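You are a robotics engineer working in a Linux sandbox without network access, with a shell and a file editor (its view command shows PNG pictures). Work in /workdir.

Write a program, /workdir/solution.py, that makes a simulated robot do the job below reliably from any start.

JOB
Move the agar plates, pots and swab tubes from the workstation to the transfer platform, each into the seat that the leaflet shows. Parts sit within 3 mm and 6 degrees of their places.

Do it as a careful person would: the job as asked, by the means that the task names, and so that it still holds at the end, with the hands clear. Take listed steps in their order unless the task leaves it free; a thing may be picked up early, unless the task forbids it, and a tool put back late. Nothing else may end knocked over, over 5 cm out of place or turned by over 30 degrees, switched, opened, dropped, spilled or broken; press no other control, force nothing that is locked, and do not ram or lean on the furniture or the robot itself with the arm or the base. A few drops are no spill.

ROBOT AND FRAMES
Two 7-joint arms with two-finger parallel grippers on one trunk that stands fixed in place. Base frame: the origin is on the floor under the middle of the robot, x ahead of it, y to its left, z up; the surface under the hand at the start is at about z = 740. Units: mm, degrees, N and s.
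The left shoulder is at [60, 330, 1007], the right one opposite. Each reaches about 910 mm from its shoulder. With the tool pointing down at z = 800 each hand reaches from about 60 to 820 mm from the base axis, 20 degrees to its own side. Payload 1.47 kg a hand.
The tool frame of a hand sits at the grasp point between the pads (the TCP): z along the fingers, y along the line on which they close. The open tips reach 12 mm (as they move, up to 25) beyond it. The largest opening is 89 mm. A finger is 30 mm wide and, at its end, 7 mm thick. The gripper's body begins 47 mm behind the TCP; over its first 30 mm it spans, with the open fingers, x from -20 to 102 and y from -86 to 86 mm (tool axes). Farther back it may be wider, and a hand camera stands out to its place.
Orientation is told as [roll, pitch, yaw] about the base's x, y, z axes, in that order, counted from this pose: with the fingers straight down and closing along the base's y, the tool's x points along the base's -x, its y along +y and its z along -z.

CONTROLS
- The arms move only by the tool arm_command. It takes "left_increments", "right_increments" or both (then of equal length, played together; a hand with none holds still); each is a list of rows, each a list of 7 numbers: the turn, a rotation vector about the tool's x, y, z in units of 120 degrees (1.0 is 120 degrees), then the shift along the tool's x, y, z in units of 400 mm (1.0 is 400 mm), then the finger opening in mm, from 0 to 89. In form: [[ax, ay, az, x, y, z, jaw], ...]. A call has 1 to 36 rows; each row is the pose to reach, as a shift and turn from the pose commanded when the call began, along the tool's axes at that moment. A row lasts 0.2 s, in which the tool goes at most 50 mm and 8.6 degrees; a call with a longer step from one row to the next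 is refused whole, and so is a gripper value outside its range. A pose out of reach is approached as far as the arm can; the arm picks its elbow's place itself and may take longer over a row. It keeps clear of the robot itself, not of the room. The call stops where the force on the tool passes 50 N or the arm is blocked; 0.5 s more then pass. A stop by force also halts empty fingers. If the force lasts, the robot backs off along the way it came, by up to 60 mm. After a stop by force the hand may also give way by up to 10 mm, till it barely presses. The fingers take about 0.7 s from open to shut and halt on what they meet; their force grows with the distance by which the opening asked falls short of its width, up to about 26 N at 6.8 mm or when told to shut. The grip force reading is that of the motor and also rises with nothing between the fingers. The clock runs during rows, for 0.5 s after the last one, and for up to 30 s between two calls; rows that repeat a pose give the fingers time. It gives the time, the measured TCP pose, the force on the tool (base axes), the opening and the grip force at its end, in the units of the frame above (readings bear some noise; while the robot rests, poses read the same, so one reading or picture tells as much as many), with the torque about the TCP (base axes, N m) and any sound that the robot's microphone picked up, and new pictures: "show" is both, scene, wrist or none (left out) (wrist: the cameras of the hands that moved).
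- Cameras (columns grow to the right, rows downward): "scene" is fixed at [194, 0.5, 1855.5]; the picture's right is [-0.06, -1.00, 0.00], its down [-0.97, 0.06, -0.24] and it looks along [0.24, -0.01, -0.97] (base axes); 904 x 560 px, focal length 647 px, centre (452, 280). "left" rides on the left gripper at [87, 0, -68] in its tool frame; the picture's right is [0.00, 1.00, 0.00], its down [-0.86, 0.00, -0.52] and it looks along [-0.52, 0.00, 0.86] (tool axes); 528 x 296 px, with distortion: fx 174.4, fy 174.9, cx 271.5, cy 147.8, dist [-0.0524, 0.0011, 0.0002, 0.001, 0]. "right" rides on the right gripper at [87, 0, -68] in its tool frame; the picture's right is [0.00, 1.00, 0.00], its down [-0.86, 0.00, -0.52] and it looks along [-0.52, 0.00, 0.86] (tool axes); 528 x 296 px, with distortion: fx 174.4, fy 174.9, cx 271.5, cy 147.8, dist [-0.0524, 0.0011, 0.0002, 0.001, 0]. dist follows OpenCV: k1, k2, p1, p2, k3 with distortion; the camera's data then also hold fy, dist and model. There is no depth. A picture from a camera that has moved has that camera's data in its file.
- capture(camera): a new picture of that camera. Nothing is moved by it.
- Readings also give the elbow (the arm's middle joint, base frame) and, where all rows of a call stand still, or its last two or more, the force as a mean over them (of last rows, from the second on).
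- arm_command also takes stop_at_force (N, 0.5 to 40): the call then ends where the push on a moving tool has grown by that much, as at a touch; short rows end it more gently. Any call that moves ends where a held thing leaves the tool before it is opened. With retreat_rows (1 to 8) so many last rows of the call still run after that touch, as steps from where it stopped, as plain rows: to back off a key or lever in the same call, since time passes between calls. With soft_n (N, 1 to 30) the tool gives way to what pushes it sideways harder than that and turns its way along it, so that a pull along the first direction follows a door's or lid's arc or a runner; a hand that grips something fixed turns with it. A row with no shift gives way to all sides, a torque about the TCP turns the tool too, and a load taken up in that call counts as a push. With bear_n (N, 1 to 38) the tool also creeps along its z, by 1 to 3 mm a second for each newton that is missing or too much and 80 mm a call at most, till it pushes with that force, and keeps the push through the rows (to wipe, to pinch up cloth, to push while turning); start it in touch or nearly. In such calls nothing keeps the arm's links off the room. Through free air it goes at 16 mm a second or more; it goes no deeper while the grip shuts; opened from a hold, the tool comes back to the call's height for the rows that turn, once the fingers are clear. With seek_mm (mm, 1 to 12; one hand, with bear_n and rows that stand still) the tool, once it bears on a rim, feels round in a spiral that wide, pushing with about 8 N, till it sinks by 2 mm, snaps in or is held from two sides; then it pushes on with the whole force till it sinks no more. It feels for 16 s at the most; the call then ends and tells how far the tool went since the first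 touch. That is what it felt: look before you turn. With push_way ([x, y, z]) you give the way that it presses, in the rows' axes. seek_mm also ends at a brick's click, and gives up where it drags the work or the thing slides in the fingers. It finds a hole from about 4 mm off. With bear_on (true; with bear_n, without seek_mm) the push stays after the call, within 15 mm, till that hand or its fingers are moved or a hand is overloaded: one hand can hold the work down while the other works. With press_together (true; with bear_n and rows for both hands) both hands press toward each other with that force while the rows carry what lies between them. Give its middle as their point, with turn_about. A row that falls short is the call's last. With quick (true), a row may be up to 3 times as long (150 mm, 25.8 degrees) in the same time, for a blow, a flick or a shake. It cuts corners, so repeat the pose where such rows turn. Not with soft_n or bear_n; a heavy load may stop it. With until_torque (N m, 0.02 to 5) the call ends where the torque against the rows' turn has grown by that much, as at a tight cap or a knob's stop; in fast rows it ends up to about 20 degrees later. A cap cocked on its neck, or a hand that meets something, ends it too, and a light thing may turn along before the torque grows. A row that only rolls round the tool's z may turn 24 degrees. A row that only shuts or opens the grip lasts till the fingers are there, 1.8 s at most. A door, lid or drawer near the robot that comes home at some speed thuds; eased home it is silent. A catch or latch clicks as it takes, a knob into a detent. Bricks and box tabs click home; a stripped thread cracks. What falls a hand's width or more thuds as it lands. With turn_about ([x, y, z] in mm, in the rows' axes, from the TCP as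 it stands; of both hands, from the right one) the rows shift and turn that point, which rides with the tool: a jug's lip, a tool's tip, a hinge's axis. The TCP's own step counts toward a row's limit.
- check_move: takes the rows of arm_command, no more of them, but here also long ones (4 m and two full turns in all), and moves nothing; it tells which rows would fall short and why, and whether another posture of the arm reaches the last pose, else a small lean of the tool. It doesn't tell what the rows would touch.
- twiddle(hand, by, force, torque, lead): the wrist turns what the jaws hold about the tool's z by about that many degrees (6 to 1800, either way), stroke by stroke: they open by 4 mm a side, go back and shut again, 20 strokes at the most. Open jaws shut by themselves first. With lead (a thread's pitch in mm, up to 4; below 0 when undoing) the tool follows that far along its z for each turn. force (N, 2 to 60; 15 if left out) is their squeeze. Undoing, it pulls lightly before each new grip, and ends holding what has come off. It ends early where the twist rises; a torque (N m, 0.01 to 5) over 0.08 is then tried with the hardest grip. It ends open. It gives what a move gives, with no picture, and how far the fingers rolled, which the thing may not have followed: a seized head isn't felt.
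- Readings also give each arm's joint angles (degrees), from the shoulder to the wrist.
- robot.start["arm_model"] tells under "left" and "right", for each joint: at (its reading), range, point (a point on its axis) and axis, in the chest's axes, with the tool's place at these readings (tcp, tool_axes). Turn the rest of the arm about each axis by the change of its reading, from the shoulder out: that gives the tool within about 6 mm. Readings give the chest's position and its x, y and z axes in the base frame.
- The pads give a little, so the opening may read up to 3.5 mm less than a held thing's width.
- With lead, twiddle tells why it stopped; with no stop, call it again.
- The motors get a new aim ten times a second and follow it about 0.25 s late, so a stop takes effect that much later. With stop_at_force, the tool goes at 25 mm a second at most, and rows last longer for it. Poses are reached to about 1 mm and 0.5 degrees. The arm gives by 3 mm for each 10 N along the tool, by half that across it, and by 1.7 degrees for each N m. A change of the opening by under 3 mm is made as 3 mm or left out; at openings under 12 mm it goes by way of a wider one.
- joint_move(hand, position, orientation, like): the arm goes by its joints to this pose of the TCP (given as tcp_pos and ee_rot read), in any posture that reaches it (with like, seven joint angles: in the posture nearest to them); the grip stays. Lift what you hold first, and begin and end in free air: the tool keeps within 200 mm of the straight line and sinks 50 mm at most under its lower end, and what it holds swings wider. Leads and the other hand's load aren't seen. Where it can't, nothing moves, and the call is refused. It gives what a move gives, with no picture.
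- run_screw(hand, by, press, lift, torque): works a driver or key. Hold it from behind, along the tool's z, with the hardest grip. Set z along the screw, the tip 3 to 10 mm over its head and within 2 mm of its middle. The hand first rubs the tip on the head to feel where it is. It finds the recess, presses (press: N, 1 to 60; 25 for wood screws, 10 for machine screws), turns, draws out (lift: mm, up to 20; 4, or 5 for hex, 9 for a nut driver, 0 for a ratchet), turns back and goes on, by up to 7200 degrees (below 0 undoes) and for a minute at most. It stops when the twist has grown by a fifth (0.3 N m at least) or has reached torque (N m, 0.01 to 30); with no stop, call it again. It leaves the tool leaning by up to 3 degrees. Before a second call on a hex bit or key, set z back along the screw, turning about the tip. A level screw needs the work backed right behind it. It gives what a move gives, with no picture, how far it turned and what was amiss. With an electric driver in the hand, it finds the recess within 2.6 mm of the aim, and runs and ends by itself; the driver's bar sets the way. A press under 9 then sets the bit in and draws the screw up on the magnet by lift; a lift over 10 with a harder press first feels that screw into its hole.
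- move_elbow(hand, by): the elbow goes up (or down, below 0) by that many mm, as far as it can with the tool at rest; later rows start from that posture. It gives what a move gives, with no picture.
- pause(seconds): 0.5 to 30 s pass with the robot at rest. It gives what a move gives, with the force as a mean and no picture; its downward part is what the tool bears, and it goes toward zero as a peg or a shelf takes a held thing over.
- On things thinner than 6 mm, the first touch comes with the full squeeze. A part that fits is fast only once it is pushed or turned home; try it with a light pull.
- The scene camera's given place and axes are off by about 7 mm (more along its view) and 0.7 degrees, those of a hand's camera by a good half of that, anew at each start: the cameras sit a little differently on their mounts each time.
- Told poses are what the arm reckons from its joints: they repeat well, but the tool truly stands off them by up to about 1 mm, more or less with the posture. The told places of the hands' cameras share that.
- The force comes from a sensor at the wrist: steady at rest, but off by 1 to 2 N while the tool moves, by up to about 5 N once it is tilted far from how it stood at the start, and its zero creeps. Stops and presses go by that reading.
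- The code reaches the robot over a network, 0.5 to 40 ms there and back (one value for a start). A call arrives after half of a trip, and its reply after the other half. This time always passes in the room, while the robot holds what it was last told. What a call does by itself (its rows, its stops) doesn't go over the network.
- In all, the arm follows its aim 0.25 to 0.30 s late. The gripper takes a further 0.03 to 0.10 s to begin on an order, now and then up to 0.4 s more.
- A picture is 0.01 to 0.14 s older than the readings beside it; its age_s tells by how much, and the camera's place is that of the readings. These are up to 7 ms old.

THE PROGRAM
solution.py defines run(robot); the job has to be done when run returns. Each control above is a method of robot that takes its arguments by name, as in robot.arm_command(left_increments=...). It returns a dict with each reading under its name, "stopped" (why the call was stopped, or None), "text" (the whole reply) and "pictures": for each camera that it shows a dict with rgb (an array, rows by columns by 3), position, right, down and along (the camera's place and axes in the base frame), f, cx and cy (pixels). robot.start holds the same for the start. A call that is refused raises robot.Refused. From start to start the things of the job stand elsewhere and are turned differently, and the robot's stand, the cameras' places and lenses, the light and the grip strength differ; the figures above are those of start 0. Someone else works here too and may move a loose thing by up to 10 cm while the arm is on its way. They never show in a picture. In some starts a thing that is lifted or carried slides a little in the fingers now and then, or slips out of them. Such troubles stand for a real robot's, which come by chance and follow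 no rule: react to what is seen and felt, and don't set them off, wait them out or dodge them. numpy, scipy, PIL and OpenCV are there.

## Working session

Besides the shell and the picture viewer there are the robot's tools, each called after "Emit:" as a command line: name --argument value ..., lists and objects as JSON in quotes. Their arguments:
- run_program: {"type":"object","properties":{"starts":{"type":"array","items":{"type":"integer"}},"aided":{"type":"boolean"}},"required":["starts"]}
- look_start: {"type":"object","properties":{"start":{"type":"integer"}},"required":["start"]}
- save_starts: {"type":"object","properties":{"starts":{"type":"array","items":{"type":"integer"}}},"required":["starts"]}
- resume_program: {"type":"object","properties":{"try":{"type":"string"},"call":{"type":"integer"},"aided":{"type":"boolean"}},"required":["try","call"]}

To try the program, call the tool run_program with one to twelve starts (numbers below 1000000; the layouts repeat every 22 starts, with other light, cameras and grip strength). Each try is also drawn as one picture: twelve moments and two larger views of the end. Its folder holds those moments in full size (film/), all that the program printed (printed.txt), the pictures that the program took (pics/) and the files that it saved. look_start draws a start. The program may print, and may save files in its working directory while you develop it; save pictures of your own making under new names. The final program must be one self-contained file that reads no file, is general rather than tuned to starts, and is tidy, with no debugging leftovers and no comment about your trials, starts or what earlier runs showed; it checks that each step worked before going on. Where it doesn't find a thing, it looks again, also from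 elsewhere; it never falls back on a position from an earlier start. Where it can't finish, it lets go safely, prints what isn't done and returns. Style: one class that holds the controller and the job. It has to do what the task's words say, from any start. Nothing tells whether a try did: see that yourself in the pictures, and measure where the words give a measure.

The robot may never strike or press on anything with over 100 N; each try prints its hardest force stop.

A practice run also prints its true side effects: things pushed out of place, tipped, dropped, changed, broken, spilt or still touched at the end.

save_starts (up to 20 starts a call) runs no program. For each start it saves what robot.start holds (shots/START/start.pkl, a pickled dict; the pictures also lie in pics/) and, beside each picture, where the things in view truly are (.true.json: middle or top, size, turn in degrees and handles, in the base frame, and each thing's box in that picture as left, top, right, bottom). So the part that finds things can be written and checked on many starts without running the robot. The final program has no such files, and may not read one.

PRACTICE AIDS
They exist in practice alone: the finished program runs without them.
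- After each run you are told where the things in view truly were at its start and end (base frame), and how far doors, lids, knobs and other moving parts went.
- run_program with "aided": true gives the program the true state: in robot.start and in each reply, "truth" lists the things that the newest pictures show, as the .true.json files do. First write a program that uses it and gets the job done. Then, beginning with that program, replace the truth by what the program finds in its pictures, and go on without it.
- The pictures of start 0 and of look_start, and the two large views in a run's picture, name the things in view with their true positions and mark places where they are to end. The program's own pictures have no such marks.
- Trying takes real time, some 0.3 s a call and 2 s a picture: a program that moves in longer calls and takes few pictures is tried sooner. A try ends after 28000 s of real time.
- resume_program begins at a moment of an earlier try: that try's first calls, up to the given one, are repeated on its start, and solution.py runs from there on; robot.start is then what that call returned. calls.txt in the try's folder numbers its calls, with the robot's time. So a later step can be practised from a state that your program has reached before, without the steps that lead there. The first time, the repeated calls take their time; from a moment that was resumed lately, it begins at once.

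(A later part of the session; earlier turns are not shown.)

View /workdir/v/a.png

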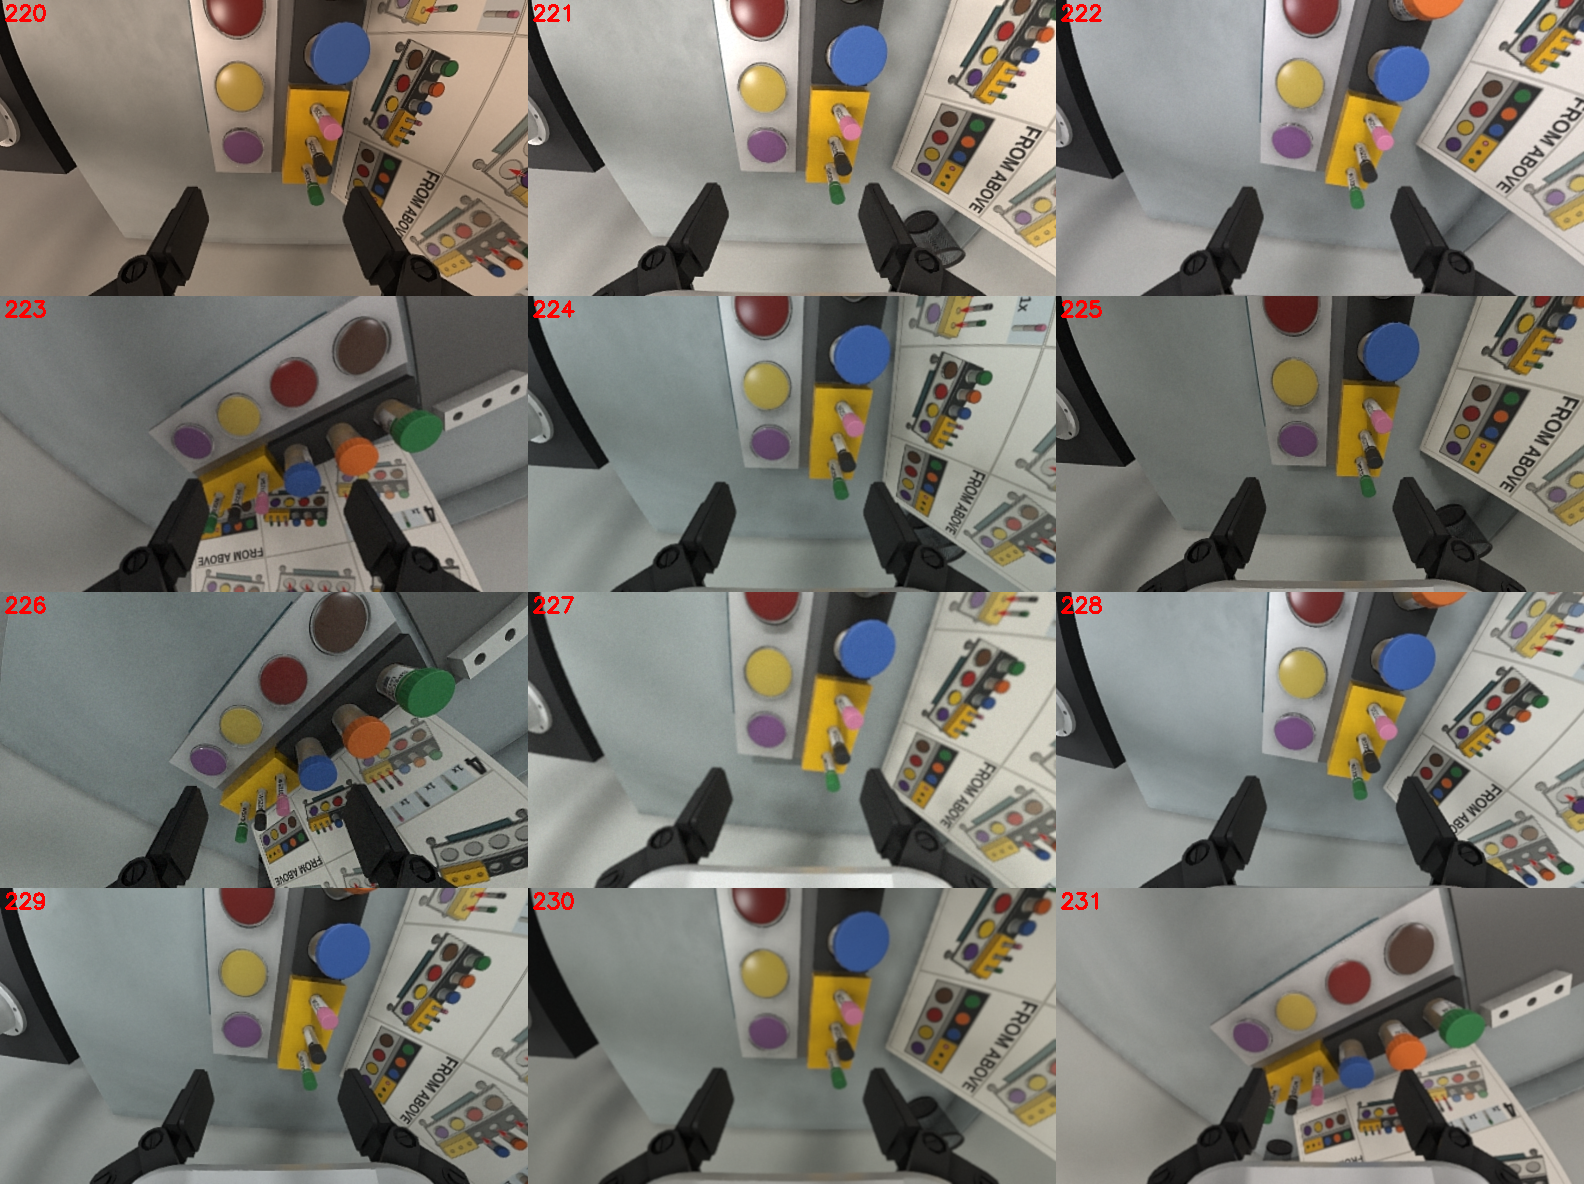

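Emit:
run_program --starts '[232,233,234,235,236,237,238,239,240,241,1002,1003]'

```text
start 232: the program ran to its end; ended at 652 s after 408 calls; force stops 0; side effects: none; picture: runs/042_start232/film.png
truly, at the start (base frame, mm): brown agar plate middle [342.0, -72.0, 748.0], turned -39.0 degrees; red agar plate middle [585.0, 20.0, 754.0], turned -6.0 degrees; yellow agar plate middle [596.0, 253.0, 752.0], turned -88.0 degrees; purple agar plate middle [461.0, 114.0, 752.0], turned 99.0 degrees; green-capped pot middle [900.0, 128.0, 775.0], turned -65.0 degrees; orange-capped pot middle [671.0, 81.0, 781.0], turned 164.0 degrees; blue-capped pot middle [745.0, 259.0, 775.0], turned -169.0 degrees; pink-capped swab tube middle [729.0, 5.0, 788.0], turned -90.0 degrees; black-capped swab tube middle [729.0, 95.0, 788.0], turned -90.0 degrees; green-capped swab tube middle [729.0, 50.0, 788.0], turned -90.0 degrees
truly, at the end (base frame, mm): brown agar plate middle [556.0, -118.0, 800.0], turned -59.0 degrees; red agar plate middle [557.0, -196.0, 800.0], turned -26.0 degrees; yellow agar plate middle [557.0, -273.0, 800.0], turned -174.0 degrees; purple agar plate middle [557.0, -351.0, 800.0], turned 38.0 degrees; green-capped pot middle [643.0, -108.0, 827.0], turned -35.0 degrees; orange-capped pot middle [644.0, -171.0, 827.0], turned -176.0 degrees; blue-capped pot middle [643.0, -235.0, 827.0], turned 111.0 degrees; pink-capped swab tube middle [645.0, -290.0, 834.0], turned -119.0 degrees; black-capped swab tube middle [644.0, -329.0, 834.0], turned -121.0 degrees; green-capped swab tube middle [645.0, -369.0, 834.0], turned -130.0 degrees
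Done: all parts are in their seats.

start 233: the program ran to its end; ended at 645 s after 405 calls; force stops 0; side effects: none; picture: runs/042_start233/film.png
truly, at the start (base frame, mm): brown agar plate middle [331.0, 244.0, 748.0], turned 46.0 degrees; red agar plate middle [602.0, 107.0, 754.0], turned -99.0 degrees; yellow agar plate middle [382.0, -29.0, 748.0], turned -169.0 degrees; purple agar plate middle [881.0, 173.0, 748.0], turned 39.0 degrees; green-capped pot middle [593.0, 373.0, 775.0], turned 10.0 degrees; orange-capped pot middle [833.0, 66.0, 775.0], turned -171.0 degrees; blue-capped pot middle [581.0, 257.0, 781.0], turned 36.0 degrees; pink-capped swab tube middle [729.0, 55.0, 788.0], turned -90.0 degrees; black-capped swab tube middle [729.0, 145.0, 788.0], turned -90.0 degrees; green-capped swab tube middle [729.0, 100.0, 788.0], turned -90.0 degrees
truly, at the end (base frame, mm): brown agar plate middle [556.0, -67.0, 800.0], turned 5.0 degrees; red agar plate middle [557.0, -145.0, 800.0], turned -119.0 degrees; yellow agar plate middle [556.0, -223.0, 800.0], turned 161.0 degrees; purple agar plate middle [556.0, -301.0, 800.0], turned -101.0 degrees; green-capped pot middle [644.0, -59.0, 827.0], turned -60.0 degrees; orange-capped pot middle [643.0, -122.0, 827.0], turned 128.0 degrees; blue-capped pot middle [644.0, -184.0, 827.0], turned -4.0 degrees; pink-capped swab tube middle [644.0, -239.0, 834.0], turned -110.0 degrees; black-capped swab tube middle [644.0, -279.0, 834.0], turned -149.0 degrees; green-capped swab tube middle [644.0, -319.0, 834.0], turned -110.0 degrees
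Done: all parts are in their seats.

start 234: the program ran to its end; ended at 666 s after 434 calls; force stops 0; side effects: none; picture: runs/042_start234/film.png
truly, at the start (base frame, mm): brown agar plate middle [550.0, 141.0, 754.0], turned 11.0 degrees; red agar plate middle [736.0, 49.0, 751.0], turned 161.0 degrees; yellow agar plate middle [757.0, 303.0, 754.0], turned -89.0 degrees; purple agar plate middle [393.0, 253.0, 748.0], turned 128.0 degrees; green-capped pot middle [625.0, 232.0, 781.0], turned -137.0 degrees; orange-capped pot middle [828.0, 191.0, 775.0], turned 31.0 degrees; blue-capped pot middle [517.0, 386.0, 775.0], turned 118.0 degrees; pink-capped swab tube middle [729.0, 105.0, 788.0], turned -90.0 degrees; black-capped swab tube middle [729.0, 195.0, 788.0], turned -90.0 degrees; green-capped swab tube middle [729.0, 150.0, 788.0], turned -90.0 degrees
truly, at the end (base frame, mm): brown agar plate middle [556.0, -18.0, 800.0], turned 1.0 degrees; red agar plate middle [556.0, -95.0, 800.0], turned 93.0 degrees; yellow agar plate middle [556.0, -173.0, 800.0], turned -169.0 degrees; purple agar plate middle [557.0, -251.0, 800.0], turned 78.0 degrees; green-capped pot middle [644.0, -8.0, 827.0], turned -126.0 degrees; orange-capped pot middle [644.0, -71.0, 827.0], turned -59.0 degrees; blue-capped pot middle [644.0, -134.0, 827.0], turned 59.0 degrees; pink-capped swab tube middle [644.0, -189.0, 834.0], turned -110.0 degrees; black-capped swab tube middle [644.0, -230.0, 834.0], turned -132.0 degrees; green-capped swab tube middle [644.0, -269.0, 834.0], turned -129.0 degrees
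Done: all parts are in their seats.

start 235: the program ran to its end; ended at 755 s after 524 calls; force stops 0; side effects: none; picture: runs/042_start235/film.png
truly, at the start (base frame, mm): brown agar plate middle [494.0, -16.0, 754.0], turned -109.0 degrees; red agar plate middle [612.0, 93.0, 754.0], turned -81.0 degrees; yellow agar plate middle [341.0, -52.0, 748.0], turned -77.0 degrees; purple agar plate middle [335.0, 59.0, 748.0], turned 5.0 degrees; green-capped pot middle [880.0, 140.0, 775.0], turned 40.0 degrees; orange-capped pot middle [721.0, -146.0, 775.0], turned 80.0 degrees; blue-capped pot middle [691.0, 230.0, 781.0], turned 155.0 degrees; pink-capped swab tube middle [729.0, 5.0, 788.0], turned -90.0 degrees; black-capped swab tube middle [729.0, 95.0, 788.0], turned -90.0 degrees; green-capped swab tube middle [729.0, 50.0, 788.0], turned -90.0 degrees
truly, at the end (base frame, mm): brown agar plate middle [558.0, -118.0, 800.0], turned -117.0 degrees; red agar plate middle [557.0, -197.0, 800.0], turned -111.0 degrees; yellow agar plate middle [556.0, -273.0, 800.0], turned -100.0 degrees; purple agar plate middle [557.0, -351.0, 800.0], turned -55.0 degrees; green-capped pot middle [644.0, -109.0, 827.0], turned -49.0 degrees; orange-capped pot middle [645.0, -172.0, 827.0], turned 80.0 degrees; blue-capped pot middle [644.0, -234.0, 827.0], turned 95.0 degrees; pink-capped swab tube middle [644.0, -290.0, 834.0], turned -120.0 degrees; black-capped swab tube middle [644.0, -331.0, 834.0], turned -123.0 degrees; green-capped swab tube middle [644.0, -369.0, 834.0], turned -169.0 degrees
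Setback: the brown agar plate slipped out of the fingers.
Setback: the green pot is not where it was.
Setback: the green swab tube slipped out of the fingers.
Setback: the green swab tube slipped out of the fingers.
Done: all parts are in their seats.

start 236: the program ran to its end; ended at 763 s after 521 calls; force stops 0; side effects: none; picture: runs/042_start236/film.png
truly, at the start (base frame, mm): brown agar plate middle [546.0, 100.0, 754.0], turned 102.0 degrees; red agar plate middle [537.0, 220.0, 754.0], turned -87.0 degrees; yellow agar plate middle [326.0, 89.0, 748.0], turned -16.0 degrees; purple agar plate middle [638.0, 207.0, 754.0], turned 71.0 degrees; green-capped pot middle [644.0, 97.0, 781.0], turned 76.0 degrees; orange-capped pot middle [699.0, -24.0, 775.0], turned -168.0 degrees; blue-capped pot middle [646.0, 353.0, 775.0], turned 73.0 degrees; pink-capped swab tube middle [729.0, 55.0, 788.0], turned -90.0 degrees; black-capped swab tube middle [729.0, 145.0, 788.0], turned -90.0 degrees; green-capped swab tube middle [729.0, 100.0, 788.0], turned -90.0 degrees
truly, at the end (base frame, mm): brown agar plate middle [558.0, -67.0, 800.0], turned 92.0 degrees; red agar plate middle [558.0, -145.0, 800.0], turned -117.0 degrees; yellow agar plate middle [557.0, -224.0, 800.0], turned -56.0 degrees; purple agar plate middle [557.0, -301.0, 800.0], turned 10.0 degrees; green-capped pot middle [643.0, -58.0, 827.0], turned 52.0 degrees; orange-capped pot middle [644.0, -121.0, 827.0], turned -148.0 degrees; blue-capped pot middle [644.0, -184.0, 827.0], turned -1.0 degrees; pink-capped swab tube middle [644.0, -239.0, 834.0], turned -110.0 degrees; black-capped swab tube middle [644.0, -280.0, 834.0], turned -89.0 degrees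; green-capped swab tube middle [645.0, -319.0, 834.0], turned -101.0 degrees
Setback: the green pot slipped out of the fingers.
Setback: the black swab tube slipped out of the fingers.
Done: all parts are in their seats.

start 237: the program ran to its end; ended at 618 s after 382 calls; force stops 0; side effects: none; picture: runs/042_start237/film.png
truly, at the start (base frame, mm): brown agar plate middle [494.0, 157.0, 754.0], turned -116.0 degrees; red agar plate middle [782.0, 315.0, 748.0], turned -44.0 degrees; yellow agar plate middle [444.0, 294.0, 748.0], turned -58.0 degrees; purple agar plate middle [377.0, -106.0, 748.0], turned -28.0 degrees; green-capped pot middle [630.0, 136.0, 781.0], turned 136.0 degrees; orange-capped pot middle [796.0, -1.0, 775.0], turned -139.0 degrees; blue-capped pot middle [635.0, 30.0, 781.0], turned -125.0 degrees; pink-capped swab tube middle [729.0, 5.0, 788.0], turned -90.0 degrees; black-capped swab tube middle [729.0, 95.0, 788.0], turned -90.0 degrees; green-capped swab tube middle [729.0, 50.0, 788.0], turned -90.0 degrees
truly, at the end (base frame, mm): brown agar plate middle [557.0, -117.0, 800.0], turned -136.0 degrees; red agar plate middle [556.0, -196.0, 800.0], turned -126.0 degrees; yellow agar plate middle [556.0, -273.0, 800.0], turned -111.0 degrees; purple agar plate middle [558.0, -351.0, 800.0], turned -68.0 degrees; green-capped pot middle [644.0, -108.0, 827.0], turned 146.0 degrees; orange-capped pot middle [645.0, -172.0, 827.0], turned -104.0 degrees; blue-capped pot middle [645.0, -234.0, 827.0], turned -145.0 degrees; pink-capped swab tube middle [644.0, -289.0, 834.0], turned -120.0 degrees; black-capped swab tube middle [644.0, -329.0, 834.0], turned -123.0 degrees; green-capped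 swab tube middle [645.0, -370.0, 834.0], turned -121.0 degrees
Setback: the red agar plate slipped out of the fingers.
Done: all parts are in their seats.

start 238: the program ran to its end; ended at 721 s after 458 calls; force stops 0; side effects: none; picture: runs/042_start238/film.png
truly, at the start (base frame, mm): brown agar plate middle [646.0, 150.0, 754.0], turned 22.0 degrees; red agar plate middle [360.0, 233.0, 748.0], turned -118.0 degrees; yellow agar plate middle [527.0, 137.0, 754.0], turned 99.0 degrees; purple agar plate middle [738.0, 329.0, 754.0], turned -35.0 degrees; green-capped pot middle [596.0, 50.0, 779.0], turned -36.0 degrees; orange-capped pot middle [904.0, 202.0, 775.0], turned 40.0 degrees; blue-capped pot middle [423.0, 38.0, 775.0], turned 131.0 degrees; pink-capped swab tube middle [729.0, 105.0, 788.0], turned -90.0 degrees; black-capped swab tube middle [729.0, 195.0, 788.0], turned -90.0 degrees; green-capped swab tube middle [729.0, 150.0, 788.0], turned -90.0 degrees
truly, at the end (base frame, mm): brown agar plate middle [557.0, -17.0, 800.0], turned 12.0 degrees; red agar plate middle [557.0, -95.0, 800.0], turned -139.0 degrees; yellow agar plate middle [556.0, -173.0, 800.0], turned 68.0 degrees; purple agar plate middle [557.0, -251.0, 800.0], turned -116.0 degrees; green-capped pot middle [644.0, -8.0, 827.0], turned -23.0 degrees; orange-capped pot middle [645.0, -71.0, 827.0], turned -111.0 degrees; blue-capped pot middle [645.0, -134.0, 827.0], turned 111.0 degrees; pink-capped swab tube middle [645.0, -190.0, 834.0], turned -110.0 degrees; black-capped swab tube middle [645.0, -230.0, 834.0], turned -132.0 degrees; green-capped swab tube middle [645.0, -269.0, 834.0], turned -129.0 degrees
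Done: all parts are in their seats.

start 239: the program ran to its end; ended at 690 s after 452 calls; force stops 0; side effects: none; picture: runs/042_start239/film.png
truly, at the start (base frame, mm): brown agar plate middle [651.0, 163.0, 754.0], turned 95.0 degrees; red agar plate middle [321.0, 69.0, 748.0], turned -130.0 degrees; yellow agar plate middle [549.0, 405.0, 748.0], turned -116.0 degrees; purple agar plate middle [525.0, 264.0, 754.0], turned -27.0 degrees; green-capped pot middle [913.0, 167.0, 775.0], turned 34.0 degrees; orange-capped pot middle [788.0, 416.0, 775.0], turned -118.0 degrees; blue-capped pot middle [404.0, 278.0, 775.0], turned -156.0 degrees; pink-capped swab tube middle [729.0, 105.0, 788.0], turned -90.0 degrees; black-capped swab tube middle [729.0, 195.0, 788.0], turned -90.0 degrees; green-capped swab tube middle [729.0, 150.0, 788.0], turned -90.0 degrees
truly, at the end (base frame, mm): brown agar plate middle [556.0, -19.0, 800.0], turned 86.0 degrees; red agar plate middle [556.0, -96.0, 800.0], turned -160.0 degrees; yellow agar plate middle [556.0, -173.0, 800.0], turned 174.0 degrees; purple agar plate middle [558.0, -251.0, 800.0], turned -67.0 degrees; green-capped pot middle [644.0, -8.0, 827.0], turned 74.0 degrees; orange-capped pot middle [643.0, -71.0, 827.0], turned 161.0 degrees; blue-capped pot middle [644.0, -134.0, 827.0], turned 164.0 degrees; pink-capped swab tube middle [644.0, -189.0, 834.0], turned -110.0 degrees; black-capped swab tube middle [645.0, -230.0, 834.0], turned -133.0 degrees; green-capped swab tube middle [644.0, -269.0, 834.0], turned -131.0 degrees
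Done: all parts are in their seats.

start 240: the program ran to its end; ended at 540 s after 337 calls; force stops 0; side effects: none; picture: runs/042_start240/film.png
truly, at the start (base frame, mm): brown agar plate middle [325.0, -86.0, 748.0], turned 85.0 degrees; red agar plate middle [543.0, 45.0, 754.0], turned 81.0 degrees; yellow agar plate middle [876.0, 147.0, 748.0], turned -8.0 degrees; purple agar plate middle [711.0, 249.0, 753.0], turned -11.0 degrees; green-capped pot middle [717.0, -192.0, 775.0], turned -141.0 degrees; orange-capped pot middle [535.0, 119.0, 781.0], turned -9.0 degrees; blue-capped pot middle [417.0, 130.0, 775.0], turned -167.0 degrees; pink-capped swab tube middle [729.0, 5.0, 788.0], turned -90.0 degrees; black-capped swab tube middle [729.0, 95.0, 788.0], turned -90.0 degrees; green-capped swab tube middle [729.0, 50.0, 788.0], turned -90.0 degrees
truly, at the end (base frame, mm): brown agar plate middle [556.0, -118.0, 800.0], turned 65.0 degrees; red agar plate middle [558.0, -196.0, 800.0], turned 61.0 degrees; yellow agar plate middle [557.0, -273.0, 800.0], turned -155.0 degrees; purple agar plate middle [558.0, -353.0, 800.0], turned -94.0 degrees; green-capped pot middle [644.0, -109.0, 827.0], turned -171.0 degrees; orange-capped pot middle [644.0, -171.0, 827.0], turned -38.0 degrees; blue-capped pot middle [644.0, -234.0, 827.0], turned 153.0 degrees; pink-capped swab tube middle [644.0, -289.0, 834.0], turned -120.0 degrees; black-capped swab tube middle [645.0, -330.0, 834.0], turned -123.0 degrees; green-capped swab tube middle [645.0, -370.0, 834.0], turned -122.0 degrees
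Done: all parts are in their seats.

start 241: the program ran to its end; ended at 604 s after 383 calls; force stops 0; side effects: none; picture: runs/042_start241/film.png
truly, at the start (base frame, mm): brown agar plate middle [665.0, 187.0, 754.0], turned -149.0 degrees; red agar plate middle [661.0, 100.0, 754.0], turned -81.0 degrees; yellow agar plate middle [490.0, 262.0, 751.0], turned 12.0 degrees; purple agar plate middle [652.0, 11.0, 754.0], turned -159.0 degrees; green-capped pot middle [452.0, 62.0, 775.0], turned 108.0 degrees; orange-capped pot middle [910.0, 97.0, 775.0], turned -46.0 degrees; blue-capped pot middle [734.0, 301.0, 775.0], turned 141.0 degrees; pink-capped swab tube middle [729.0, 5.0, 788.0], turned -90.0 degrees; black-capped swab tube middle [729.0, 95.0, 788.0], turned -90.0 degrees; green-capped swab tube middle [729.0, 50.0, 788.0], turned -90.0 degrees
truly, at the end (base frame, mm): brown agar plate middle [557.0, -117.0, 800.0], turned -149.0 degrees; red agar plate middle [557.0, -195.0, 800.0], turned -81.0 degrees; yellow agar plate middle [556.0, -274.0, 800.0], turned -77.0 degrees; purple agar plate middle [556.0, -351.0, 800.0], turned 161.0 degrees; green-capped pot middle [643.0, -108.0, 827.0], turned 88.0 degrees; orange-capped pot middle [644.0, -172.0, 827.0], turned 164.0 degrees; blue-capped pot middle [644.0, -234.0, 827.0], turned 60.0 degrees; pink-capped swab tube middle [645.0, -290.0, 834.0], turned -120.0 degrees; black-capped swab tube middle [645.0, -329.0, 834.0], turned -121.0 degrees; green-capped swab tube middle [645.0, -369.0, 834.0], turned -120.0 degrees
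Done: all parts are in their seats.

start 1002: the program ran to its end; ended at 637 s after 408 calls; force stops 0; side effects: none; picture: runs/042_start1002/film.png
truly, at the start (base frame, mm): brown agar plate middle [342.0, -72.0, 748.0], turned -39.0 degrees; red agar plate middle [585.0, 20.0, 754.0], turned -6.0 degrees; yellow agar plate middle [596.0, 253.0, 752.0], turned -88.0 degrees; purple agar plate middle [461.0, 114.0, 752.0], turned 99.0 degrees; green-capped pot middle [900.0, 128.0, 775.0], turned -65.0 degrees; orange-capped pot middle [671.0, 81.0, 781.0], turned 164.0 degrees; blue-capped pot middle [745.0, 259.0, 775.0], turned -169.0 degrees; pink-capped swab tube middle [729.0, 5.0, 788.0], turned -90.0 degrees; black-capped swab tube middle [729.0, 95.0, 788.0], turned -90.0 degrees; green-capped swab tube middle [729.0, 50.0, 788.0], turned -90.0 degrees
truly, at the end (base frame, mm): brown agar plate middle [557.0, -117.0, 800.0], turned -59.0 degrees; red agar plate middle [557.0, -196.0, 800.0], turned -25.0 degrees; yellow agar plate middle [556.0, -274.0, 800.0], turned 178.0 degrees; purple agar plate middle [558.0, -351.0, 800.0], turned 31.0 degrees; green-capped pot middle [643.0, -108.0, 827.0], turned -24.0 degrees; orange-capped pot middle [645.0, -171.0, 827.0], turned -176.0 degrees; blue-capped pot middle [643.0, -234.0, 827.0], turned 110.0 degrees; pink-capped swab tube middle [644.0, -289.0, 834.0], turned -120.0 degrees; black-capped swab tube middle [645.0, -329.0, 834.0], turned -120.0 degrees; green-capped swab tube middle [644.0, -370.0, 834.0], turned -130.0 degrees
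Done: all parts are in their seats.

start 1003: the program ran to its end; ended at 677 s after 423 calls; force stops 0; side effects: none; picture: runs/042_start1003/film.png
truly, at the start (base frame, mm): brown agar plate middle [331.0, 244.0, 748.0], turned 46.0 degrees; red agar plate middle [602.0, 107.0, 754.0], turned -99.0 degrees; yellow agar plate middle [382.0, -29.0, 748.0], turned -169.0 degrees; purple agar plate middle [881.0, 173.0, 748.0], turned 39.0 degrees; green-capped pot middle [593.0, 373.0, 775.0], turned 10.0 degrees; orange-capped pot middle [833.0, 66.0, 775.0], turned -171.0 degrees; blue-capped pot middle [581.0, 257.0, 781.0], turned 36.0 degrees; pink-capped swab tube middle [729.0, 55.0, 788.0], turned -90.0 degrees; black-capped swab tube middle [729.0, 145.0, 788.0], turned -90.0 degrees; green-capped swab tube middle [729.0, 100.0, 788.0], turned -90.0 degrees
truly, at the end (base frame, mm): brown agar plate middle [557.0, -68.0, 800.0], turned -4.0 degrees; red agar plate middle [558.0, -145.0, 800.0], turned -119.0 degrees; yellow agar plate middle [557.0, -223.0, 800.0], turned 161.0 degrees; purple agar plate middle [558.0, -301.0, 800.0], turned -101.0 degrees; green-capped pot middle [643.0, -59.0, 827.0], turned -60.0 degrees; orange-capped pot middle [644.0, -122.0, 827.0], turned 128.0 degrees; blue-capped pot middle [644.0, -184.0, 827.0], turned 10.0 degrees; pink-capped swab tube middle [644.0, -239.0, 834.0], turned -110.0 degrees; black-capped swab tube middle [645.0, -280.0, 834.0], turned -39.0 degrees; green-capped swab tube middle [645.0, -319.0, 834.0], turned -110.0 degrees
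Done: all parts are in their seats.
```

```bash
cd /workdir && cmp solution.py src/cell.py && cmp solution.py dev/cell_v8.py && echo identical && python3 -m py_compile solution.py && wc -l solution.py && grep -nE "open\(|pickle|truth|np\.load|imread|imwrite|\.save\(" solution.py; grep -nE "^(class|def|import|from) " solution.py; ls
```

```text
identical
1927 solution.py
8:from functools import cache
9:from itertools import permutations, product
10:from types import SimpleNamespace as Record
12:import cv2
13:import numpy as np
14:from scipy.spatial.transform import Rotation
117:class Setback(Exception):
121:class Refusal(Setback):
125:class Impasse(Setback):
129:class Loader:
1926:def run(robot):
__pycache__
dev
pics
runs
shots
solution.py
src
start0
v
```

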